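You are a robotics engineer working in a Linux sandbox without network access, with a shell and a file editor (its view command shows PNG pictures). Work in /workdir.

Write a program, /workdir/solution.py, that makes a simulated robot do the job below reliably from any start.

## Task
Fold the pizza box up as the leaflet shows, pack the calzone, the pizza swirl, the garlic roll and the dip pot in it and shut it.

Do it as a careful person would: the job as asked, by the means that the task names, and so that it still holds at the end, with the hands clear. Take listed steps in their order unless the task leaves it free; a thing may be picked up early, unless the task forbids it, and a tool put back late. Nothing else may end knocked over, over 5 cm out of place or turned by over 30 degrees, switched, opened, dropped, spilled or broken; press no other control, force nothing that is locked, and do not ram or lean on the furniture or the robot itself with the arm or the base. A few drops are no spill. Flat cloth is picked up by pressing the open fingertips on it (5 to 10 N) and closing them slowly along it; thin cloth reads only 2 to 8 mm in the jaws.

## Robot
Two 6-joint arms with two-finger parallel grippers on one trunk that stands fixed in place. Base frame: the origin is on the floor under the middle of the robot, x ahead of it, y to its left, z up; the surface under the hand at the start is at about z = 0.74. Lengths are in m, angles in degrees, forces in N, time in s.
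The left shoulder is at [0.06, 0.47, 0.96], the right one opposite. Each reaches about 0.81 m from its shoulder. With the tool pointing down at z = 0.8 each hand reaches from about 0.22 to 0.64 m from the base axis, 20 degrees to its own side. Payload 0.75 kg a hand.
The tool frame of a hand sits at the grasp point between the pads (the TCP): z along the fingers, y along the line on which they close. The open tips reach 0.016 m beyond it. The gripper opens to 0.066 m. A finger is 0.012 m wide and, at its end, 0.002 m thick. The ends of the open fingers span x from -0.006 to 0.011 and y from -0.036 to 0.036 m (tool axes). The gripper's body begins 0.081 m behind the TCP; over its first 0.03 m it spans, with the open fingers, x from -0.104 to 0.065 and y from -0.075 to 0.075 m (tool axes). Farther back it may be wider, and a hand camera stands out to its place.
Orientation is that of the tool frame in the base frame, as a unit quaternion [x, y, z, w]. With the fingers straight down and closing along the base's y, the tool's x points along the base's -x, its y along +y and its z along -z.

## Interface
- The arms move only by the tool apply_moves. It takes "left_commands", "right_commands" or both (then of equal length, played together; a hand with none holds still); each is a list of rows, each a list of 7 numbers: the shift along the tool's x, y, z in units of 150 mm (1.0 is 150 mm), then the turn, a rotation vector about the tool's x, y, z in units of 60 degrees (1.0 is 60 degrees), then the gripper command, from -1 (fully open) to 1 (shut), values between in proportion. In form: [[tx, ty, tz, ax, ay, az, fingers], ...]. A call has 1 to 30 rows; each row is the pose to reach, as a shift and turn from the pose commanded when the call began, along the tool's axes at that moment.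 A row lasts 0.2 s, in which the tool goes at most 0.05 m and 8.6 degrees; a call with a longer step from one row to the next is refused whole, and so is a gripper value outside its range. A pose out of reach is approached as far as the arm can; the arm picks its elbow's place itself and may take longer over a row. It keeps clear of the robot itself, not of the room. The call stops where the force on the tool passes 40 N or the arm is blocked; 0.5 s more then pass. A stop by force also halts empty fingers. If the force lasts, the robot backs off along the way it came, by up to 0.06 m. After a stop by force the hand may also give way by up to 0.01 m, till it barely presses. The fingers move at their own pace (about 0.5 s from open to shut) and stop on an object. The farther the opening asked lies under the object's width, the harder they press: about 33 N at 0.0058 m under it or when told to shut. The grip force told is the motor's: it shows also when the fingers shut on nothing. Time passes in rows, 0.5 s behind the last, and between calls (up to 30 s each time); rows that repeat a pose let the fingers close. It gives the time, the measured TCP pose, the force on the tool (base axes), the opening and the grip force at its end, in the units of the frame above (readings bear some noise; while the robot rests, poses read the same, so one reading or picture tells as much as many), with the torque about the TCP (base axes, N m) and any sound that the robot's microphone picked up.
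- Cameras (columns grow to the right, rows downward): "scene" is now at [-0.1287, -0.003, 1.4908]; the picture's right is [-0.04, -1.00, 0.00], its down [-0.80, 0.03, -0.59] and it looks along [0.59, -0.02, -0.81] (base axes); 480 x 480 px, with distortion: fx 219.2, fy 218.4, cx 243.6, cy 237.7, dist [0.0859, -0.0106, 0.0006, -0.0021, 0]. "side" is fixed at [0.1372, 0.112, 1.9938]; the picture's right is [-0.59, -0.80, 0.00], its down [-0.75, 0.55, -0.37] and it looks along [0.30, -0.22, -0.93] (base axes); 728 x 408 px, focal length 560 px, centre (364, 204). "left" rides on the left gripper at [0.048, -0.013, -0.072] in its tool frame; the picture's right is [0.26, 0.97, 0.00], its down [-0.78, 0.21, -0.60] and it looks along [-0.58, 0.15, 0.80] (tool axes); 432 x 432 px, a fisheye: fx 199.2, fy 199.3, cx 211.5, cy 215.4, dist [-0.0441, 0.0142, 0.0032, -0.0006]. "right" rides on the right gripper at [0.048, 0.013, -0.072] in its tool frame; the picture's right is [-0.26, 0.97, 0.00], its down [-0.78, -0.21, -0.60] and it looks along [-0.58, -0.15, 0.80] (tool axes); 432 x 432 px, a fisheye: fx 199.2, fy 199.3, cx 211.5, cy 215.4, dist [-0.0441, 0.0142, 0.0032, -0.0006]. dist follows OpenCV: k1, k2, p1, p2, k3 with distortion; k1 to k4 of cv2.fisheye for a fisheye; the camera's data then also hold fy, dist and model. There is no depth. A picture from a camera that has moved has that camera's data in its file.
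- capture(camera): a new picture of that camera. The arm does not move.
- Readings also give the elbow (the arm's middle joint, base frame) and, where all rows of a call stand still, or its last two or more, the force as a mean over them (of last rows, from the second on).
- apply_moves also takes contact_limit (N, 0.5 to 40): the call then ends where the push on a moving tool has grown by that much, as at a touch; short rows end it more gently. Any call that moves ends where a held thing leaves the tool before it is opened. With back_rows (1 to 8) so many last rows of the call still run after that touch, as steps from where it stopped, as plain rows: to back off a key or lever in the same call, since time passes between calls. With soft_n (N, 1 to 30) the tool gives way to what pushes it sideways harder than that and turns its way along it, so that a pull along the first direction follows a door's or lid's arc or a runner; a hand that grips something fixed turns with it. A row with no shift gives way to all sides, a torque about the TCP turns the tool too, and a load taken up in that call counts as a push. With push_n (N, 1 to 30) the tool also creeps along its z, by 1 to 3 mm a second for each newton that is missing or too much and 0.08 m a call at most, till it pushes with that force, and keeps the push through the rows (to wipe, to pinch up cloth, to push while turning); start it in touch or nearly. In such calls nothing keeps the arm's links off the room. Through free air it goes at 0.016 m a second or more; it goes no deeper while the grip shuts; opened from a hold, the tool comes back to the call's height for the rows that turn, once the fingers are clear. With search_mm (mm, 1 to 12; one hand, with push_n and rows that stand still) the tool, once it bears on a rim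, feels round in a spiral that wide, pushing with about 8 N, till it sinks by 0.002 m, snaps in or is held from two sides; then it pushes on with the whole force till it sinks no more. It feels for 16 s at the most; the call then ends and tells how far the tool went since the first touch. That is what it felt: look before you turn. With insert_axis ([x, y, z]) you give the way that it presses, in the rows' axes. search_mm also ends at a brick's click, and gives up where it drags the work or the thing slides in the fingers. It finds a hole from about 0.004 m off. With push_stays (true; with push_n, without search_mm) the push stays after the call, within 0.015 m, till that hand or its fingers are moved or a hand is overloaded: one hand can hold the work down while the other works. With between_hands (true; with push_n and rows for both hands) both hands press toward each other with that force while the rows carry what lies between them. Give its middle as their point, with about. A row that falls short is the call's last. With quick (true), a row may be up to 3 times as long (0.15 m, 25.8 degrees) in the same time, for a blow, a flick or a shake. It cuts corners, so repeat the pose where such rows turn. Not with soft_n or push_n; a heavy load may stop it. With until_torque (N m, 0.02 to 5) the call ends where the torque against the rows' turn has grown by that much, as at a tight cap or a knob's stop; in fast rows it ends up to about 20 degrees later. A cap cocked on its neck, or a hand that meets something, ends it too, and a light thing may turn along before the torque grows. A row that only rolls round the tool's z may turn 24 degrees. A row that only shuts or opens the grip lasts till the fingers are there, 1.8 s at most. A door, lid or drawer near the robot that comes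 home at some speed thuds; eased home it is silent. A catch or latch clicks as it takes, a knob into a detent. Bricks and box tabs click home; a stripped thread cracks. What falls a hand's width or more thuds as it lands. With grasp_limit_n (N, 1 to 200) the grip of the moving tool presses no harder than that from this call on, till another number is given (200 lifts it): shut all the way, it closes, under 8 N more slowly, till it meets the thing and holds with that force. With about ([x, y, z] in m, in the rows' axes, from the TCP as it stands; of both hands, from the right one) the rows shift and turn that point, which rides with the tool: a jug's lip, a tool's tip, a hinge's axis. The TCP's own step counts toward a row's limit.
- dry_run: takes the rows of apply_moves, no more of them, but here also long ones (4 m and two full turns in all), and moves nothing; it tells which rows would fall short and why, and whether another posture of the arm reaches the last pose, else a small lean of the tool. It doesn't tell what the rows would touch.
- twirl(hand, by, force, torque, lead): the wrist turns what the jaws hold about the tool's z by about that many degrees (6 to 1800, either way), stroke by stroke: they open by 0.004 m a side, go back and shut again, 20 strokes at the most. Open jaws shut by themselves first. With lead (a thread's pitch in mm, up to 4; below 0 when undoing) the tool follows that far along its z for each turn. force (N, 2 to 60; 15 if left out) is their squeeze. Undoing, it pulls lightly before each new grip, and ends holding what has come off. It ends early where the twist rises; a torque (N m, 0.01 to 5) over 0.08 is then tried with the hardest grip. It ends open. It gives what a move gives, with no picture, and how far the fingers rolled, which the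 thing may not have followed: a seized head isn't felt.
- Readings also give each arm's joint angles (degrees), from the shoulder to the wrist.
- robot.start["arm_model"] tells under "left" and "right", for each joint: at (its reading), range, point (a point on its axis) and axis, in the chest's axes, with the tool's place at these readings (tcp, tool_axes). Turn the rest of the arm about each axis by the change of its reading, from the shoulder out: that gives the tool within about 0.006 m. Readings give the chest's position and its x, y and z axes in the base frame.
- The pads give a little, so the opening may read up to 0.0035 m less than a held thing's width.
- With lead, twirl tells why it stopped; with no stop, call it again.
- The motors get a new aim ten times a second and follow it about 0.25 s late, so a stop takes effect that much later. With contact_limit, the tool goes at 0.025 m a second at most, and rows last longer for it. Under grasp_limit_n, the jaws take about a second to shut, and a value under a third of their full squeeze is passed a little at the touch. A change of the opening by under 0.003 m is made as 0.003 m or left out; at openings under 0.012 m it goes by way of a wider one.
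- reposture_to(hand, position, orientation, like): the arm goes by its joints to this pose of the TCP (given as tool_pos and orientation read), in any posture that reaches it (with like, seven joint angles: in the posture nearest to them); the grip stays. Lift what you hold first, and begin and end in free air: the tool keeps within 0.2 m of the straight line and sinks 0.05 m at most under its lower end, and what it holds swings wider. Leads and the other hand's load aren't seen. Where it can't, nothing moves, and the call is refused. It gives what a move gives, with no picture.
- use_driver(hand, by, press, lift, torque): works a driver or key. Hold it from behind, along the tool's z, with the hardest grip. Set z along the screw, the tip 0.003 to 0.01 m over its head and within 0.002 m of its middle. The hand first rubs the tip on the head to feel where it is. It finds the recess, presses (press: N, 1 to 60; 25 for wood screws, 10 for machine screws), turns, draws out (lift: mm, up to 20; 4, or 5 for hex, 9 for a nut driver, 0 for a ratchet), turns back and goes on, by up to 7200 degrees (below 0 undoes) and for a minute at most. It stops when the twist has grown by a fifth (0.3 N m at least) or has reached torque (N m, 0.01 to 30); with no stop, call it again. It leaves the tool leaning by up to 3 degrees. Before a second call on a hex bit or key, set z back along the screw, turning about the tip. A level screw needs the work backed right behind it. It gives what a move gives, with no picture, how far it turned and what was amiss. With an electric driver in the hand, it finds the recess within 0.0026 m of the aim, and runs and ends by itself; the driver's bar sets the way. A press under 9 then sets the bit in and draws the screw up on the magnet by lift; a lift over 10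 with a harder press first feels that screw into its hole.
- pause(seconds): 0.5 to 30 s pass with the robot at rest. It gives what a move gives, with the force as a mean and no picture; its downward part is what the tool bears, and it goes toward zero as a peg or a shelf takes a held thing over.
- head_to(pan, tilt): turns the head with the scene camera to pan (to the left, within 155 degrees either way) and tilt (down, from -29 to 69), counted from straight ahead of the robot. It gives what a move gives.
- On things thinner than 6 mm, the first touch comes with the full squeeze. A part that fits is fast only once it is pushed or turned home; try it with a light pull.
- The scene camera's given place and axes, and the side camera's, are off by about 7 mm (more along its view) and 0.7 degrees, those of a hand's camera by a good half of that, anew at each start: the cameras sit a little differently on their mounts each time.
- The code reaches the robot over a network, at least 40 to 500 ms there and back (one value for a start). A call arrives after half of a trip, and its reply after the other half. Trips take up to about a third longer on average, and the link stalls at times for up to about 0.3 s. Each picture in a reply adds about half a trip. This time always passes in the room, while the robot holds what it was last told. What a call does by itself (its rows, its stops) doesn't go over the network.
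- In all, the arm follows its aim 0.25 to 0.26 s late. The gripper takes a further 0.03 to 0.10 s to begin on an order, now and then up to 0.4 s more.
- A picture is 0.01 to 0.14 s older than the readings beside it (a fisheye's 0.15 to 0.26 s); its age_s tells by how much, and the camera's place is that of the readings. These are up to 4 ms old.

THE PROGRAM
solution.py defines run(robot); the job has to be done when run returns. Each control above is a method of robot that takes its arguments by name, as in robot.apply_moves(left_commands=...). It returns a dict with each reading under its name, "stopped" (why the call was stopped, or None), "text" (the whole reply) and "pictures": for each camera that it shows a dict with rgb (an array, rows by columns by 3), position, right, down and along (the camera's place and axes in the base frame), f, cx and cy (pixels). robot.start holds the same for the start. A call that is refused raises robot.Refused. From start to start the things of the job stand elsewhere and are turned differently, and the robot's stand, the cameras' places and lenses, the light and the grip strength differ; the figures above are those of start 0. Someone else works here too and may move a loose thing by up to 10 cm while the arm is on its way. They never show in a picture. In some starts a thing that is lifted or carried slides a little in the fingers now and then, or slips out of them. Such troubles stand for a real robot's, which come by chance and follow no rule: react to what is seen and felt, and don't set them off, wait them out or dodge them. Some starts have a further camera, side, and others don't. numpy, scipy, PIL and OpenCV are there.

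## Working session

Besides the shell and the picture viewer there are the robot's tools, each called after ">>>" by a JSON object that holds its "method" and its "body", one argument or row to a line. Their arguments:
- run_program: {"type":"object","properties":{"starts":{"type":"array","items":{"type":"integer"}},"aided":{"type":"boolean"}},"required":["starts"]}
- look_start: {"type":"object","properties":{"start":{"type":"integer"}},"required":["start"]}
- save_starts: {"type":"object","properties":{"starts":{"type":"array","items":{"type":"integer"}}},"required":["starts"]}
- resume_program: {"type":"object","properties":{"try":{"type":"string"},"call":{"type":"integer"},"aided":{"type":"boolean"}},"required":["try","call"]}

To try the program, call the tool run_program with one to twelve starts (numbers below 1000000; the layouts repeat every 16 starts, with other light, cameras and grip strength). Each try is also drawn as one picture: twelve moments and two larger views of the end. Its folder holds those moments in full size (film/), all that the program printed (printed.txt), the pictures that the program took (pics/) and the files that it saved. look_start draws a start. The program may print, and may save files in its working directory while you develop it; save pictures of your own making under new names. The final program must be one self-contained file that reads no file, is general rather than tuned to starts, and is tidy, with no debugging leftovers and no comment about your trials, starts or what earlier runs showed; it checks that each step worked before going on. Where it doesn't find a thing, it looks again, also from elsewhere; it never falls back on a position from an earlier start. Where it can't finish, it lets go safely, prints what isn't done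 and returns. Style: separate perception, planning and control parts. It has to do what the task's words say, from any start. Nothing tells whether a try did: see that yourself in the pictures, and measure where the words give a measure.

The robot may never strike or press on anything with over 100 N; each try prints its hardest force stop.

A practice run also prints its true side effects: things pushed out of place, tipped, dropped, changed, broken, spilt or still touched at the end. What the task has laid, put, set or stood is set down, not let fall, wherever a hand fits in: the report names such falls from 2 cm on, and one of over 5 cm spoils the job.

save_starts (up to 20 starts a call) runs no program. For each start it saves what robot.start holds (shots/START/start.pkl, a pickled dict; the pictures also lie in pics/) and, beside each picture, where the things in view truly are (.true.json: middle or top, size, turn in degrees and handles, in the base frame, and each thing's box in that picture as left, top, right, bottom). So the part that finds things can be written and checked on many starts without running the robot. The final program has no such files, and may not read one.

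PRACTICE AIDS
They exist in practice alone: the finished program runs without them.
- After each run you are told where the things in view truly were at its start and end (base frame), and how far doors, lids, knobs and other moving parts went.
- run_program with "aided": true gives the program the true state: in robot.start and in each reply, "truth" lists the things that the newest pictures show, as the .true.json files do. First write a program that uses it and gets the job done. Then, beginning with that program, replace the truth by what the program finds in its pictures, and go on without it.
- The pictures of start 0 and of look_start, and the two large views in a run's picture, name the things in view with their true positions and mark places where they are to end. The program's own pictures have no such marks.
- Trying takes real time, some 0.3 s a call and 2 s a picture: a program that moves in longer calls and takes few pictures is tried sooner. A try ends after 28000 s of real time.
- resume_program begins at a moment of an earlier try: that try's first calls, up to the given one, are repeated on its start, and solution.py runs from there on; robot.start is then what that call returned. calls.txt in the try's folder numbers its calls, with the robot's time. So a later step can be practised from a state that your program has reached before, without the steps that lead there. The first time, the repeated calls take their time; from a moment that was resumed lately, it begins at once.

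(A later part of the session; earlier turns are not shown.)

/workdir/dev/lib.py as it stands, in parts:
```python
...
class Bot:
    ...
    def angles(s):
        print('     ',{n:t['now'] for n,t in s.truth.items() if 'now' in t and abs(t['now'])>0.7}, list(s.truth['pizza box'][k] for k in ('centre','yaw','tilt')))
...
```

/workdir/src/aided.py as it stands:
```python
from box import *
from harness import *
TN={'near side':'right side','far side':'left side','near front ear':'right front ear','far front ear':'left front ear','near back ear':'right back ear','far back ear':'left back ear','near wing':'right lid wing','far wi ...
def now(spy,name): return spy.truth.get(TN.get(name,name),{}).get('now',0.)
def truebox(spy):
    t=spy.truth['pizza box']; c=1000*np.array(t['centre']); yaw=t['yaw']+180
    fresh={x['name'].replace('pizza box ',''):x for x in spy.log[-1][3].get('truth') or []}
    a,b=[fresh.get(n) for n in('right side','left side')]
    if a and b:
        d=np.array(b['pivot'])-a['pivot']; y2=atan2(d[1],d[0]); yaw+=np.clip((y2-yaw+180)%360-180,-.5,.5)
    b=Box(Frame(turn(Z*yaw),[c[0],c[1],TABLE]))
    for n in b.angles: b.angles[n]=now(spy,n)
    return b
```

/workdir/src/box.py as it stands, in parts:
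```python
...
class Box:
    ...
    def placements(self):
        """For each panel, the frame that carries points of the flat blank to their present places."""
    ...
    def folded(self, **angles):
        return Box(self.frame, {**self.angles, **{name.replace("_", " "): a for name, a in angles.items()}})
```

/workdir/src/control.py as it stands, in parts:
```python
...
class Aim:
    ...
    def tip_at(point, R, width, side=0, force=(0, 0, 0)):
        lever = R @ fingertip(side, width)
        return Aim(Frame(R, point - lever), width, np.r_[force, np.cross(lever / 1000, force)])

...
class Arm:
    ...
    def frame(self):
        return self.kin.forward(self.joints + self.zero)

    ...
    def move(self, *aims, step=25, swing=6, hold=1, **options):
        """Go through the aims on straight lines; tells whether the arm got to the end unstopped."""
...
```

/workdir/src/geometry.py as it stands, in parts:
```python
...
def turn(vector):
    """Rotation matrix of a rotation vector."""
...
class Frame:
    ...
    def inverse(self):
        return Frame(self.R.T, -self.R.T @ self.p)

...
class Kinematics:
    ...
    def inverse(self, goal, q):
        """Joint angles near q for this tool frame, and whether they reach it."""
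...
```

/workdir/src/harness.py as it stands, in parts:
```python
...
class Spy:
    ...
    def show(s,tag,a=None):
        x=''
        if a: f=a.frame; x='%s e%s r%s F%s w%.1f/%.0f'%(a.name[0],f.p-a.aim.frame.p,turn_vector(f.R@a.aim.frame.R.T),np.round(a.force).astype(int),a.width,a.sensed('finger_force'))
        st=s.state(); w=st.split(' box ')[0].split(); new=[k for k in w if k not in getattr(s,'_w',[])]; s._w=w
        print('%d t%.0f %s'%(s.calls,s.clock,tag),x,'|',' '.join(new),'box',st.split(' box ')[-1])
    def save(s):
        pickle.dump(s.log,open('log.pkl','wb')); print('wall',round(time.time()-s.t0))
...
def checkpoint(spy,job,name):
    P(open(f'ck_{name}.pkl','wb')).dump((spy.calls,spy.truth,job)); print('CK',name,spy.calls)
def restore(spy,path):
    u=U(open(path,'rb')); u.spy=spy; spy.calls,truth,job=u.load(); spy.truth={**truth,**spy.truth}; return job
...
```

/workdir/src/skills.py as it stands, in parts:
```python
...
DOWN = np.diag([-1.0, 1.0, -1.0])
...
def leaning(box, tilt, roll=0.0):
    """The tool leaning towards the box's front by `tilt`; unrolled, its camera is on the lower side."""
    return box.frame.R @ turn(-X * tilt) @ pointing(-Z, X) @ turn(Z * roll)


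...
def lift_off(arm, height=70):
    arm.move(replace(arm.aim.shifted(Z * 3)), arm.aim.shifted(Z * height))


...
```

```bash
cd /workdir; cat > solution.py <<'E'
import sys; sys.path.insert(0,'/workdir/src')
from steps import *
def run(robot):
    spy=Spy(robot)
    try: go(spy)
    finally: spy.save()
def go(spy):
    L,R=restore(spy,'/workdir/runs/046_start9/ck_a.pkl')
    def look(tag,arm):
        r=spy.capture(camera='side'); spy.show(tag+' hinge v %d'%truebox(spy).frame.inverse()(1000*np.array(spy.truth['lid']['pivot']))[1],arm)
    spy.capture(camera='side'); b=truebox(spy); a=b.angles['flap']
    def corner(la,a,t,tilt=35,u=-25,gap=0,w=None):
        c=b.folded(back_wall=90,lid=la,flap=a).placements()
        D=c['flap']([u,-328-t,0]); R=leaning(b,tilt,-90); side=int(np.sign(R[2,1])); n=c['lid'].R[:,2]
        w=w or ((c['lid']([u,-300,-gap])-D)@n)/(side*R[:,1]@n)
        return Aim.tip_at(D,R,w,-side)
    L.move(corner(68,78,24,62,w=1),corner(68,78,24,62,w=34),step=3,swing=3,hold=3); look('open',L)
    L.move(corner(68,78,24,35,gap=2),swing=3,hold=2); look('corner',L); spy.capture(camera='left')
    stop=lambda gap,up=0: Aim.tip_at(b.frame([-25,-98-gap,38+up]),b.frame.R@turn(X*35)@DOWN,0)
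    for la,f in [(69,86),(70,93),(71,100),(72,110),(76,110),(80,106)]:
        L.move(corner(la,f,23,gap=1),step=4); look(str((la,f)),L)
        assert now(spy,'lid')>60
    checkpoint(spy,(L,R),'a')
    U=lambda la: b.folded(back_wall=90,lid=la).placements()['lid']([-25,-328+20,0]); Rr=leaning(b,20,-90)
    side=int(np.sign(-Rr[:,1]@b.frame.R[:,1]))
    L.move(Aim.tip_at(U(80),Rr,40,side),Aim.tip_at(U(81),Rr,50,side),step=4,swing=3); look('let go',L)
    L.move(Aim.tip_at(U(90),Rr,50,side),Aim.tip_at(U(90),Rr,50,side,-Z*5),step=6,swing=3,hold=4); look('home',L)
    R.move(stop(25),stop(25,100)); lift_off(L,80); look('off',L)
    for k in range(3): L.reply=spy.pause(seconds=20); look('wait',L); print(spy.truth['lid']['now'],spy.truth['back wall']['now'],spy.truth['lid flap']['now'])
E
```

```text
(no output)
```

>>> {"method": "resume_program", "body": {
  "try": "046_start9",
  "call": 816,
  "aided": true
}}

```text
start 9: the program crashed; ended at 1562 s after 21 calls; force stops 1, the hardest at 50 N; side effects: pizza box back is still touched; pizza box flap is still touched; picture: runs/047_start9/film.png
truly, at the start (base frame, m): pizza box middle [0.403, -0.21, 0.741], turned 172.0 degrees; calzone middle [0.349, 0.12, 0.762], turned -84.0 degrees; pizza box inside top [0.403, -0.211, 0.743], turned 172.0 degrees; pizza swirl middle [0.429, 0.12, 0.76], turned -50.0 degrees; garlic roll middle [0.509, 0.121, 0.762], turned -90.0 degrees; dip pot middle [0.587, 0.122, 0.762], turned -80.0 degrees; cooling board middle [0.469, 0.121, 0.745], turned -90.0 degrees; folded class t-shirt middle [0.426, 0.323, 0.791], turned -90.0 degrees; pizza box right front ear middle [0.307, -0.072, 0.741], turned to -0.0 degrees (shut 90.0, open 0.0); folded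 class t-shirt middle [0.428, 0.33, 0.771], turned -89.0 degrees; pizza box right side middle [0.289, -0.193, 0.741], turned to 0.0 degrees (shut 90.0, open 0.0); pizza box inner wall middle [0.429, -0.036, 0.741], turned to 0.0 degrees (shut 90.0, open 0.0); folded class t-shirt middle [0.416, 0.324, 0.75], turned -91.0 degrees; pizza box wall top middle [0.425, -0.063, 0.741], turned to -0.0 degrees (shut 90.0, open 0.0); pizza box front wall middle [0.421, -0.09, 0.741], turned to -0.0 degrees (shut 90.0, open 0.0); pizza box right back ear middle [0.272, -0.312, 0.741], turned to 0.0 degrees (shut 90.0, open 0.0)
truly, at the end (base frame, m): pizza box middle [0.336, -0.108, 0.741], turned 179.0 degrees; calzone middle [0.348, 0.122, 0.762], turned -84.0 degrees; pizza swirl middle [0.428, 0.122, 0.76], turned -50.0 degrees; garlic roll middle [0.508, 0.123, 0.762], turned -90.0 degrees; dip pot middle [0.586, 0.123, 0.762], turned -80.0 degrees; pizza box back wall middle [0.334, -0.207, 0.766], turned to 86.3 degrees (shut 90.0, open 0.0); pizza box lid flap middle [0.337, -0.02, 0.81], turned to 75.0 degrees (shut 90.0, open 0.0); pizza box right back ear middle [0.27, -0.201, 0.765], turned to 89.4 degrees (shut 90.0, open 0.0); pizza box wall top middle [0.337, -0.015, 0.79], turned to 80.8 degrees (shut 90.0, open 0.0); pizza box front wall middle [0.337, -0.012, 0.766], turned to 89.5 degrees (shut 90.0, open 0.0); pizza box inner wall middle [0.337, -0.019, 0.767], turned to 98.2 degrees (shut 90.0, open 0.0); pizza box lid middle [0.335, -0.118, 0.808], turned to 81.8 degrees (shut 90.0, open 0.0); pizza box right lid wing middle [0.248, -0.11, 0.791], turned to 89.0 degrees (shut 90.0, open 0.0); pizza box right side middle [0.244, -0.107, 0.766], turned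 to 90.0 degrees (shut 90.0, open 0.0); pizza box left side middle [0.427, -0.109, 0.766], turned to 89.3 degrees (shut 90.0, open 0.0); cooling board middle [0.468, 0.123, 0.745], turned -90.0 degrees
truly, parts that move: pizza box right front ear turns from 90 (shut) to 0 (open) degrees: -0 at the start, -0 to 89.6 on the way, 89.6 at the end; pizza box right side turns from 90 (shut) to 0 (open) degrees: 0 at the start, 0 to 90.1 on the way, 90 at the end; pizza box inner wall turns from 90 (shut) to 0 (open) degrees: 0 at the start, 0 to 98.2 on the way, 98.2 at the end; pizza box wall top turns from 90 (shut) to 0 (open) degrees: -0 at the start, -0 to 80.8 on the way, 80.8 at the end; pizza box front wall turns from 90 (shut) to 0 (open) degrees: -0 at the start, -0 to 89.5 on the way, 89.5 at the end; pizza box right back ear turns from 90 (shut) to 0 (open) degrees: 0 at the start, 0 to 90 on the way, 89.4 at the end; pizza box lid turns from 90 (shut) to 0 (open) degrees: 49 at the start, 48.6 to 81.8 on the way, 81.8 at the end; pizza box left lid wing turns from 90 (shut) to 0 (open) degrees: 90 at the start, 90 to 90 on the way, 90 at the end
819 t1544 open hinge v -96 l e[ 0.1  0.7 -2.6] r[ 0.2 -0.2 -0.3] F[ 1  1 -6] w34.0/0 | fS=89 fBE=90 fFE=90 FW=90 BW=90 WT=81 IW=98 nS=90 fW=90 nBE=90 LID=65 nFE=90 nW=89 FL=85 box 322 -94 741 yaw 3 tilt 0
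821 t1547 corner hinge v -100 l e[ 9.3  9.  -1.9] r[ 0.9 -0.1  0.5] F[-4 17  5] w33.0/0 | fBE=89 BW=85 nBE=89 LID=74 FL=80 box 329 -96 742 yaw 1 tilt 0
824 t1549 (69, 86) hinge v -103 l e[ 9.   8.1 -0.9] r[ 0.6 -0.2  0.5] F[-4 16  8] w29.2/0 | LID=78 FL=79 box 328 -97 748 yaw 1 tilt 4
826 t1551 (70, 93) hinge v -105 l e[ 9.  10.2 -2. ] r[0.8 0.1 0.5] F[-5 17  8] w28.9/0 | LID=81 box 328 -97 752 yaw 1 tilt 6
828 t1552 (71, 100) hinge v -103 l e[11.3 11.4 -2. ] r[ 1.3 -0.1  0.6] F[-4 24  8] w30.3/0 |  box 331 -101 750 yaw 0 tilt 5
830 t1554 (72, 110) hinge v -103 l e[12.3 15.  -3.6] r[1.5 0.1 0.7] F[-6 25 10] w30.3/0 | LID=82 box 332 -103 747 yaw 0 tilt 3
832 t1556 (76, 110) hinge v -100 l e[15.5 15.2 -1.4] r[0.9 0.  1.3] F[ 0 15 12] w30.3/0 |  box 334 -107 741 yaw 0 tilt 0
834 t1557 (80, 106) hinge v -100 l e[17.5 13.   8.7] r[ 0.3 -0.2  1.2] F[-2 19 22] w33.7/0 | FW=89 FL=78 box 336 -109 741 yaw -1 tilt 0
CK a 834
836 t1560 let go hinge v -100 l e[17.1  5.3 10.4] r[-0.7 -0.9  1.6] F[ 6 -2  8] w49.6/0 |  box 335 -108 741 yaw -1 tilt 0
STOP 837 stopped in row 6 (left hand): the force on the tool passed its limit at 50 N (the readings are from after the 
wall 18
Traceback (most recent call last):
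  File "solution.py", line 5, in run
    try: go(spy)
         ~~^^^^^
  File "solution.py", line 27, in go
    L.move(Aim.tip_at(U(90),Rr,50,side),Aim.tip_at(U(90),Rr,50,side,-Z*5),step=6,swing=3,hold=4); look('home',L)
    ~~~~~~^^^^^^^^^^^^^^^^^^^^^^^^^^^^^^^^^^^^^^^^^^^^^^^^^^^^^^^^^^^^^^^^^^^^^^^^^^^^^^^^^^^^^^
  File "/workdir/src/control.py", line 156, in move
    return self.play(path, angles, hold, **options)
           ~~~~~~~~~^^^^^^^^^^^^^^^^^^^^^^^^^^^^^^^
  File "/workdir/src/control.py", line 167, in play
    return self.send(rows + rows[-1:] * hold, **options)
           ~~~~~~~~~^^^^^^^^^^^^^^^^^^^^^^^^^^^^^^^^^^^^
  File "/workdir/src/control.py", line 185, in send
    if STRICT: raise Failure("stopped")
               ^^^^^^^^^^^^^^^^^^^^^^^^
geometry.Failure: stopped
```

```bash
cd /workdir; ls; wc -l src/*.py dev/*.py; cat src/geometry.py src/box.py
```

```text
dev
pics
runs
shots
solution.py
src
start0
   13 src/aided.py
   81 src/box.py
  213 src/control.py
  120 src/geometry.py
   49 src/harness.py
  159 src/skills.py
   91 src/steps.py
   40 dev/camlib.py
   50 dev/flatfit.py
   34 dev/kin.py
  105 dev/lib.py
   57 dev/lib0.py
   51 dev/model.py
   19 dev/mont.py
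 1082 total
import math
from dataclasses import dataclass, field, replace

import cv2
import numpy as np
from scipy.ndimage import map_coordinates
from scipy.spatial.transform import Rotation

# ---------------------------------------------------------------------------
# Geometry. Lengths are in millimetres, angles in degrees, forces in newtons.
# ---------------------------------------------------------------------------

X, Y, Z = np.eye(3)
TABLE = 740.0


class Failure(Exception):
    """A step that could not be completed."""


def sin(angle):
    return math.sin(math.radians(angle))


def cos(angle):
    return math.cos(math.radians(angle))


def atan2(y, x):
    return math.degrees(math.atan2(y, x))


def norm(vector):
    return float(np.linalg.norm(vector))


def unit(vector):
    return np.asarray(vector, float) / norm(vector)


def turn(vector):
    """Rotation matrix of a rotation vector."""
    angle = math.sqrt(vector[0] ** 2 + vector[1] ** 2 + vector[2] ** 2)
    if angle < 1e-12:
        return np.eye(3)
    x, y, z = vector[0] / angle, vector[1] / angle, vector[2] / angle
    cross = np.array([[0, -z, y], [z, 0, -x], [-y, x, 0]])
    return np.eye(3) + sin(angle) * cross + (1 - cos(angle)) * cross @ cross


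def turn_vector(matrix):
    return Rotation.from_matrix(matrix).as_rotvec(degrees=True)


class Frame:
    """A rigid placement: axes as the columns of R, origin p."""

    def __init__(self, R=None, p=None):
        self.R = np.eye(3) if R is None else np.asarray(R, float)
        self.p = np.zeros(3) if p is None else np.asarray(p, float)

    def __matmul__(self, other):
        return Frame(self.R @ other.R, self.R @ other.p + self.p)

    def __call__(self, points):
        return np.asarray(points, float) @ self.R.T + self.p

    def inverse(self):
        return Frame(self.R.T, -self.R.T @ self.p)

    def shifted(self, shift):
        return Frame(self.R, self.p + shift)

    @staticmethod
    def about(point, vector):
        R = turn(vector)
        return Frame(R, point - R @ point)


class Kinematics:
    """Forward and inverse kinematics of one arm."""

    JOINTS = [0, 1, 3, 4, 5, 6]

    def __init__(self, model, chest):
        self.at = np.array(model["at"])[self.JOINTS]
        self.limits = np.array(model["range"])[self.JOINTS]
        self.points = chest(1000 * np.array(model["point"])[self.JOINTS])
        self.axes = np.array([unit(a) for a in np.array(model["axis"])[self.JOINTS]]) @ chest.R.T
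        axes = Rotation.from_matrix(np.array(model["tool_axes"]).T).as_matrix()
        self.tool = chest @ Frame(axes, 1000 * np.array(model["tcp"]))

    def chain(self, q):
        """The tool's frame, and each joint's place and axis."""
        frame, points, axes = Frame(), [], []
        for point, axis, angle in zip(self.points, self.axes, q - self.at):
            points.append(frame(point))
            axes.append(frame.R @ axis)
            frame = frame @ Frame.about(point, axis * angle)
        return frame @ self.tool, np.array(points), np.array(axes)

    def forward(self, q):
        return self.chain(q)[0]

    def jacobian(self, q):
        """The tool's frame and its change per radian of each joint (metres, radians)."""
        tool, points, axes = self.chain(q)
        return tool, np.vstack([np.cross(axes, (tool.p - points) / 1000).T, axes.T])

    def inverse(self, goal, q):
        """Joint angles near q for this tool frame, and whether they reach it."""
        for _ in range(40):
            tool, J = self.jacobian(q)
            error = np.r_[(goal.p - tool.p) / 1000, np.radians(turn_vector(goal.R @ tool.R.T))]
            if norm(error) < 2e-6:
                break
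            step = np.linalg.solve(J.T @ J + 1e-6 * np.eye(6), J.T @ error)
            step *= min(1, 0.3 / np.abs(step).max())
            q = np.clip(q + np.degrees(step), *self.limits.T)
        return q, norm(error) < 5e-4
from geometry import *

# ---------------------------------------------------------------------------
# The box. Its frame has its origin on the table under the middle of the base,
# x towards the far side wall and y towards the front wall.
# ---------------------------------------------------------------------------

CARD = 3.0
SPRING_BACK = 17.0


def mirrored(outline):
    return [(-x, y) for x, y in outline][::-1]


def symmetric(half):
    return half + mirrored(half)


@dataclass
class Panel:
    """A panel of the flat blank: where it hinges, which way and how far it extends, its outline."""

    parent: str | None
    hinge: tuple
    outward: tuple
    length: float
    outline: list


def blank_panels():
    side = [(91.5, -93), (139.6, -93), (139.6, 93), (91.5, 93)]
    front_ear = [(94.3, 93), (138.2, 93), (138.2, 133), (128, 152), (94.3, 152)]
    back_ear = [(94.3, -147), (128, -147), (138.2, -129), (138.2, -93), (94.3, -93)]
    wing = [(86.2, -321), (126, -306), (126, -193), (120, -178), (112, -166), (103, -156.5), (94, -151), (86.2, -149)]
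    inner = [(87.5, 151.3), (87, 198.5), (67, 198.5), (66, 201.2), (35, 201.2), (34, 198.5)]
    panels = {
        "base": Panel(None, (0, 0), (1, 0), 0, symmetric([(91.5, -96.5), (91.5, 96.5)])),
        "front wall": Panel("base", (0, 96.5), (0, 1), 48.2, symmetric([(92.5, 96.5), (92.5, 144.7)])),
        "wall top": Panel("front wall", (0, 144.7), (0, 1), 6.6, symmetric([(89, 144.7), (89, 151.3)])),
        "inner wall": Panel("wall top", (0, 151.3), (0, 1), 47.2, symmetric(inner)),
        "back wall": Panel("base", (0, -96.5), (0, -1), 47.5, symmetric([(91.5, -144), (91.5, -96.5)])),
        "lid": Panel("back wall", (0, -144), (0, -1), 184, symmetric([(86.2, -328), (86.2, -144)])),
        "flap": Panel("lid", (0, -328), (0, -1), 39, symmetric([(69, -367), (81, -328)])),
    }
    for end, s, shape in (("far", 1, list), ("near", -1, mirrored)):
        panels[f"{end} side"] = Panel("base", (s * 91.5, 0), (s, 0), 48.1, shape(side))
        panels[f"{end} front ear"] = Panel(f"{end} side", (s * 116, 93), (0, 1), 59, shape(front_ear))
        panels[f"{end} back ear"] = Panel(f"{end} side", (s * 116, -93), (0, -1), 54, shape(back_ear))
        panels[f"{end} wing"] = Panel("lid", (s * 86.2, -250), (s, 0), 39.8, shape(wing))
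    return panels


PANELS = blank_panels()


@dataclass
class Box:
    """Where the box is and how far each crease is folded."""

    frame: Frame
    angles: dict = field(default_factory=lambda: {name: 0.0 for name in PANELS if name != "base"})

    def placements(self):
        """For each panel, the frame that carries points of the flat blank to their present places."""
        frames = {"base": self.frame}
        for name, panel in PANELS.items():
            if panel.parent:
                axis = np.array([panel.outward[1], -panel.outward[0], 0.0])
                frames[name] = frames[panel.parent] @ Frame.about(np.array([*panel.hinge, CARD / 2]), axis * self.angles[name])
        return frames

    def crease(self, name):
        """Frame in the middle of a crease: x along the unfolded panel, z off its parent's inner face."""
        panel = PANELS[name]
        outward = np.array([*panel.outward, 0.0])
        local = Frame(np.c_[outward, np.cross(Z, outward), Z], [*panel.hinge, CARD / 2])
        return self.placements()[panel.parent] @ local

    def folded(self, **angles):
        return Box(self.frame, {**self.angles, **{name.replace("_", " "): a for name, a in angles.items()}})
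```

```bash
cd /workdir; cat src/control.py src/skills.py
```

```text
from geometry import *

# ---------------------------------------------------------------------------
# Control: the arms
# ---------------------------------------------------------------------------

STRICT = True
OPEN = 66.0
TIP_X, TIP_Z = 2.5, 16.0
JOINT_STIFFNESS = np.array([58, 345, 295, 13, 48, 10.0])


def fingertip(side=0, width=0.0):
    """The end of a finger's inner face in the tool frame; side 0 is between the two."""
    return np.array([TIP_X, side * width / 2, TIP_Z])


@dataclass
class Aim:
    """A tool frame, a jaw opening, and the wrench to exert there (about the TCP, N and N m)."""

    frame: Frame
    width: float
    wrench: np.ndarray = field(default_factory=lambda: np.zeros(6))

    @staticmethod
    def tip_at(point, R, width, side=0, force=(0, 0, 0)):
        lever = R @ fingertip(side, width)
        return Aim(Frame(R, point - lever), width, np.r_[force, np.cross(lever / 1000, force)])

    def shifted(self, shift):
        return Aim(self.frame.shifted(shift), self.width)

    def way_to(self, other, step, swing):
        shift, vector = other.frame.p - self.frame.p, turn_vector(other.frame.R @ self.frame.R.T)
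        count = max(1, math.ceil(norm(shift) / step), math.ceil(norm(vector) / swing))
        return [Aim(Frame(turn(vector * s) @ self.frame.R, self.frame.p + shift * s),
                    self.width + (other.width - self.width) * s,
                    self.wrench + (other.wrench - self.wrench) * s)
                for s in np.arange(1, count + 1) / count]


class Arm:
    """One arm, in true coordinates.

    `zero` holds the calibrated errors of the joint readings. Commands lead the wanted joint angles
    by the friction lag of each joint and by the give that the wanted wrench causes.
    """

    def __init__(self, robot, name):
        self.robot, self.name, self.reply = robot, name, robot.start
        chest = Frame(np.array(robot.start["chest axes"]).T, 1000 * np.array(robot.start["chest position"]))
        self.kin = Kinematics(robot.start["arm_model"][name], Frame(p=chest.p))
        self.shoulder = self.kin.points[1]
        self.zero = np.zeros(6)
        self.lag = np.array([[-0.25, -0.95, -0.45, -0.7, -0.35, -0.3], [0.2, 0.45, 0.5, 0.3, 0.2, 0.4]])
        self.restart(self.width)

    def restart(self, width):
        """Take the measured pose as the commanded one."""
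        self.commanded = self.reading
        self.wanted = self.joints
        self.lead = np.zeros(6)
        self.aim = Aim(self.frame, width)

    def calibrate(self, zero):
        self.zero = zero
        self.aim = replace(self.aim, frame=self.kin.forward(self.wanted + zero))

    def sensed(self, key):
        return self.reply[f"{self.name}_{key}"]

    @property
    def reading(self):
        return Frame(Rotation.from_quat(self.sensed("orientation")).as_matrix(),
                     1000 * np.array(self.sensed("tool_pos")))

    @property
    def joints(self):
        return self.kin.inverse(self.reading, np.array(self.sensed("joint angles"))[Kinematics.JOINTS])[0]

    @property
    def frame(self):
        return self.kin.forward(self.joints + self.zero)

    @property
    def width(self):
        return 1000 * self.sensed("grip_width")

    @property
    def force(self):
        return np.array(self.reply.get(f"{self.name}_mean force", self.sensed("ft_force")))

    def tip(self, side=0):
        return self.frame(fingertip(side, self.width))

    def solve(self, path, q=None):
        """The joint readings along a path, or None if the arm cannot follow it."""
        q, angles = (self.wanted if q is None else q) + self.zero, []
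        for aim in path:
            before = q
            q, reached = self.kin.inverse(aim.frame, q)
            if not reached or np.abs(q - before).max() > 45:
                return None
            angles.append(q - self.zero)
        return angles

    def posture(self, frame):
        """The joint readings for a tool frame with the elbow up and the wrist bent down, or None."""
        away = frame.p - 200 * frame.R[:, 2] - self.shoulder
        start = self.kin.forward(self.kin.at).p - self.shoulder
        q = np.array([self.kin.at[0] + atan2(away[1], away[0]) - atan2(start[1], start[0]), 25, 100, 0, 60, 0])
        roll = turn_vector(self.kin.forward(q).R.T @ frame.R)[2]
        for q[5] in (roll, -roll):
            found, reached = self.kin.inverse(frame, q)
            if reached:
                return found - self.zero
        return None

    def ease(self, *aims):
        """How many degrees the joints stay from their limits and from singular postures along a way."""
        path = [aims[0]]
        for aim in aims[1:]:
            path += path[-1].way_to(aim, 30, 6)
        start = self.posture(aims[0].frame)
        angles = None if start is None else self.solve(path, start)
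        if angles is None:
            return -1.0
        q, (low, high) = np.array(angles), self.kin.limits.T
        return float(min((q - low).min() + 8, (high - q).min() + 8, np.abs(q[:, 4]).min(), q[:, 2].min() - 15))

    def fly(self, aim):
        """Go to an aim through free air, joint by joint, no lower than the lower end of the way."""
        goal, start = self.posture(aim.frame), self.wanted
        if goal is None:
            raise Failure(f"the {self.name} arm cannot reach {np.round(aim.frame.p)}")
        shares = np.linspace(0, 1, 2 + int(max(np.abs(goal - start).max() / 7, norm(aim.frame.p - self.aim.frame.p) / 40)))[1:]
        angles = [start + (goal - start) * s for s in shares]
        for i, q in enumerate(angles):
            frame = self.kin.forward(q + self.zero)
            short = min(aim.frame.p[2], self.aim.frame.p[2]) - frame.p[2]
            if short > 5:
                angles[i] = self.kin.inverse(frame.shifted(Z * short), q + self.zero)[0] - self.zero
        path = [Aim(self.kin.forward(q + self.zero), aim.width) for q in angles]
        if not self.play(path, angles, 0):
            raise Failure(f"the {self.name} arm met something on its way")

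    def move(self, *aims, step=25, swing=6, hold=1, **options):
        """Go through the aims on straight lines; tells whether the arm got to the end unstopped."""
        path = []
        for aim in aims:
            path += (path[-1] if path else self.aim).way_to(aim, step, swing)
        angles = self.solve(path)
        if angles is None:
            raise Failure(f"the {self.name} arm cannot reach {np.round(aims[-1].frame.p)}")
        return self.play(path, angles, hold, **options)

    def play(self, path, angles, hold, **options):
        rows, self.travel = [], np.zeros(6)
        for aim, q in zip(path, angles):
            change, self.wanted = q - self.wanted, q
            self.travel = np.where(change * self.travel < 0, 0, self.travel) + change
            lag = np.where(change > 0, self.lag[1], self.lag[0])
            self.lead = self.lead + np.clip(np.abs(change) / 0.15, 0, 1) * (lag - self.lead)
            rows.append(self.row(aim))
        self.aim = path[-1]
        return self.send(rows + rows[-1:] * hold, **options)

    def row(self, aim):
        give = np.degrees(self.kin.jacobian(self.wanted + self.zero)[1].T @ aim.wrench / JOINT_STIFFNESS)
        return Aim(self.kin.forward(self.wanted + self.lead + give), aim.width)

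    def send(self, rows, **options):
        steps = []
        for row in rows:
            steps += (steps[-1] if steps else Aim(self.commanded, row.width)).way_to(row, 48, 8.3)
        for first in range(0, len(steps), 30):
            batch, back = steps[first:first + 30], self.commanded.inverse()
            commands = [[*(back @ row.frame).p / 150, *turn_vector((back @ row.frame).R) / 60,
                         float(np.clip(1 - 2 * row.width / OPEN, -1, 1))] for row in batch]
            self.reply = self.robot.apply_moves(**{f"{self.name}_commands": commands}, **options)
            self.commanded = batch[-1].frame
            if self.reply["stopped"]:
                self.restart(batch[-1].width)
                if STRICT: raise Failure("stopped")
                return False
            if "out of reach" in self.reply["text"] and norm(self.reading.p - self.commanded.p) > 15:
                self.restart(batch[-1].width)
                raise Failure(f"the {self.name} arm fell short")
        return True

    def settle(self, tries=2, tolerance=0.8):
        """In free air: learn the lag from the last move and nudge the joints that fell short."""
        lag = self.lead + self.wanted - self.joints
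        for i in np.flatnonzero((np.abs(self.travel) > 0.3) & (np.abs(lag) < 2.5)):
            side = int(self.travel[i] > 0)
            self.lag[side, i] += 0.6 * (lag[i] - self.lag[side, i])
        self.travel = np.zeros(6)
        for _ in range(tries):
            frame = self.frame
            if norm(frame.p - self.aim.frame.p) < tolerance and norm(turn_vector(frame.R @ self.aim.frame.R.T)) < 0.4:
                break
            short = self.wanted - self.joints
            lead = self.lead + short
            lead = np.where(short > 0, np.maximum(lead, self.lag[1]), np.minimum(lead, self.lag[0]))
            self.lead = self.lead + np.clip(np.abs(short) / 0.15, 0, 1) * (lead - self.lead)
            self.send([self.row(self.aim)] * 2)

    def reach(self, *aims, **options):
        done = self.move(*aims, **options)
        if done:
            self.settle()
        return done
from control import *
from box import *

DOWN = np.diag([-1.0, 1.0, -1.0])


def pointing(z, y):
    z = unit(z); y = unit(y - z * (y @ z))
    return np.c_[np.cross(y, z), y, z]


class Straddle:
    """The hand astride a crease: the inner finger on the parent panel's side, the outer one on the flap's."""

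    def __init__(self, arm, crease, length, outer, slant=0.0):
        self.arm, self.crease, self.length, self.outer, self.slant = arm, crease, length, outer, slant

    def orientation(self, lean):
        return self.crease.R @ turn(-Y * lean) @ turn(-X * self.slant) @ pointing(-Z, self.outer * X)

    def standing(self, inside, lean, width, height=0.0, press=0.0, push=0.0, share=0.0):
        point = self.crease([-inside, 0, CARD / 2 + height])
        aim = Aim.tip_at(point, self.orientation(lean), width, -self.outer, -Z * press * (1 - share))
        force = -push * self.crease.R[:, 0] - Z * press * share
        aim.wrench += np.r_[force, np.cross(aim.frame.R @ fingertip(self.outer, width) / 1000, force)]
        return aim

    def on_flap(self, angle, radius, lean, width, side, press=0.0):
        """One fingertip on its face of the flap (side 1 is the outer one)."""
        point = self.crease(turn(-Y * angle) @ [radius, 0, -side * CARD / 2])
        return Aim.tip_at(point, self.orientation(lean), width, side * self.outer, -Z * press)

    def lever(self, angle, report=lambda: None):
        arm, low = self.arm, angle < 8
        reach = self.length * cos(angle) + CARD / 2 * sin(angle)
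        inside = min(18, OPEN - 4 - reach)
        width = reach + inside + 4
        lean = -atan2(CARD, width) if low else -1.5
        press, push, share = 22, 4, 0.3 if angle < 3 else 0
        grip = 13 if angle < 3 else 11
        arm.reach(self.standing(inside, lean, width, 12 + self.length * sin(angle)))
        arm.reach(self.standing(inside, lean, width, 6), step=10)
        arm.move(self.standing(inside, lean, width), self.standing(inside, lean, width, -1, press, 0, share), step=3, hold=3)
        press *= np.clip(28 / max(arm.force[2], 1), 0.9, 1.6)
        floor = self.length + 1 if low else 20
        clamp = self.standing(inside, lean, width, -1, press, push, share)
        arm.move(replace(clamp, width=floor), hold=5, grasp_limit_n=grip); report()
        inside = min(inside, -self.crease.inverse()(arm.tip(-self.outer))[0])
        for lean in np.arange(0, 32.6, 2.5 if low else 4):
            press += -2.5 if norm(arm.force) > 30 else 2 if arm.force[2] < 18 else 0
            aim = self.standing(inside, lean, arm.width, -1, press, push)
            ok = arm.move(replace(aim, width=floor), swing=1.3 if low else 2, hold=0); report()
            if not ok or arm.width < floor + 0.7:
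                break
        width = min(OPEN, max(arm.width + 14, 50))
        arm.move(self.standing(inside, lean, arm.width, 1), hold=0)
        arm.move(self.standing(inside, lean, width, 2), self.standing(inside, lean / 2, width, 8), step=4, hold=0)
        arm.move(self.standing(inside, 0, width, 15 + self.length))

    def pinch(self, angle, depth, lean):
        arm, radius = self.arm, self.length - depth
        gap = lambda a: CARD + depth * sin(abs(90 + lean - a))
        around = self.on_flap(angle, radius, lean, gap(angle) + 20, -1)
        around = around.shifted(-10 * self.outer * around.frame.R[:, 1])
        arm.reach(around.shifted(-around.frame.R[:, 2] * (depth + 15)))
        arm.reach(around, step=12)
        closing = [self.on_flap(a, radius, lean, gap(a) + 4, -1) for a in np.linspace(angle, 90 + lean, 5)]
        arm.move(*closing, replace(self.on_flap(90 + lean, radius, lean, CARD, -1), width=0), hold=3, grasp_limit_n=200)

    def gripping(self, angle, depth, lean=None, press=0.0):
        """The flap between the jaws; where the tool leans less than the flap, the jaws part just enough."""
        lean = angle - 90 if lean is None else lean
        gap = (depth + 5) * sin(angle - 90 - lean)
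        aim = self.on_flap(angle, self.length - depth, lean, CARD + gap, 1, press)
        return aim if gap > 1 else replace(aim, width=0)

    def way_over(self, goal, depth):
        """From upright to the goal: in the pinch as far as the hand can lean, then under the outer fingertip."""
        way = [self.gripping(a, depth, min(a - 90, 48), (a - 85) / 16) for a in np.arange(90, min(goal, 150) + 0.1, 5)]
        if goal > 150:
            way += [self.gripping(150 + (goal - 150) * s ** 2, depth, 48 * (1 - s), 4 + 4 * s) for s in np.arange(1, 9) / 8]
        return way


def outward(arm, point, tilt, roll=0.0):
    """The tool in the arm's own plane, tilted so that it points away from the shoulder."""
    away = point - arm.shoulder
    return turn(Z * atan2(away[1], away[0])) @ turn(-Y * tilt) @ DOWN @ turn(Z * roll)


def least_tilt(arm, point, tilts=range(0, 61, 5)):
    """The smallest outward tilt with which the arm reaches the point without stretching out."""
    for tilt in tilts:
        wrist = point - outward(arm, point, tilt)[:, 2] * 216
        if norm(wrist - arm.shoulder) < 555:
            return tilt
    raise Failure(f"the {arm.name} arm cannot reach {np.round(point)}")


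def leaning(box, tilt, roll=0.0):
    """The tool leaning towards the box's front by `tilt`; unrolled, its camera is on the lower side."""
    return box.frame.R @ turn(-X * tilt) @ pointing(-Z, X) @ turn(Z * roll)


def hold_down(arm, point, R, press=10):
    arm.fly(Aim.tip_at(point + Z * 90, R, 0))
    arm.reach(Aim.tip_at(point + Z * 8, R, 0))
    arm.move(Aim.tip_at(point, R, 0), Aim.tip_at(point, R, 0, force=-Z * press), step=3, hold=2)


def lift_off(arm, height=70):
    arm.move(replace(arm.aim.shifted(Z * 3)), arm.aim.shifted(Z * height))


class EarGrip:
    """The jaws on both faces of an upright ear, the tool upright, its camera towards the ear's end."""

    HEIGHT = 33.0

    def __init__(self, box, name):
        crease = box.crease(name)
        self.up = np.sign(crease.R[2, 1])
        self.hinge = crease([0, self.up * (self.HEIGHT - 24.5), 0])
        self.out = unit(crease.R[:, 0] * [1, 1, 0])
        self.radius = PANELS[name].length - 17

    def aim(self, angle, width, roll=0.0, rise=0.0, press=0.0):
        along = turn(-Z * self.up * angle) @ self.out
        R = turn(-Z * self.up * roll) @ pointing(-Z, np.cross(along, Z))
        return Aim.tip_at(self.hinge + along * self.radius + Z * rise, R, width, force=-Z * press)


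CREASE_MOMENT = 140.0


class RollOver:
    """One fingertip behind the front wall and the other behind the inner wall, rolling both over the ears."""

    def __init__(self, box, place, parity):
        self.box, self.place, self.parity = box, place, parity

    def aim(self, wall, top, radius, tilt, width=None, share=1.0):
        """Without a given width, the jaws open just so far that the outer finger backs the front wall."""
        first = min(max(top / 2, top - 10), 90)
        at = self.box.folded(front_wall=wall, wall_top=first, inner_wall=top - first).placements()
        inner, hinge = at["inner wall"]([self.place, 151.3 + radius, 0]), at["front wall"]([self.place, 96.5, 0])
        R = leaning(self.box, tilt, 90 * self.parity)
        side = -int(np.sign(R[:, 1] @ self.box.frame.R[:, 1]))
        across, normal = -side * R[:, 1], at["front wall"].R[:, 2]
        push = at["inner wall"].R[:, 2] * CREASE_MOMENT / (radius + 3) * share
        if width is not None:
            return Aim.tip_at(inner, R, width, side, push)
        width = (hinge - inner) @ normal / (across @ normal)
        aim = Aim.tip_at(inner, R, width, side, push)
        lever = norm(inner + across * width - hinge) if tilt > 91 - wall else 46
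        lack = CREASE_MOMENT * share - np.cross(inner - hinge, push) @ self.box.frame.R[:, 0]
        force, outer = normal * max(lack, 0) / lever, hinge + at["front wall"].R[:, 1] * lever
        aim.wrench += np.r_[force, np.cross((outer - aim.frame.p) / 1000, force)]
        return aim
```

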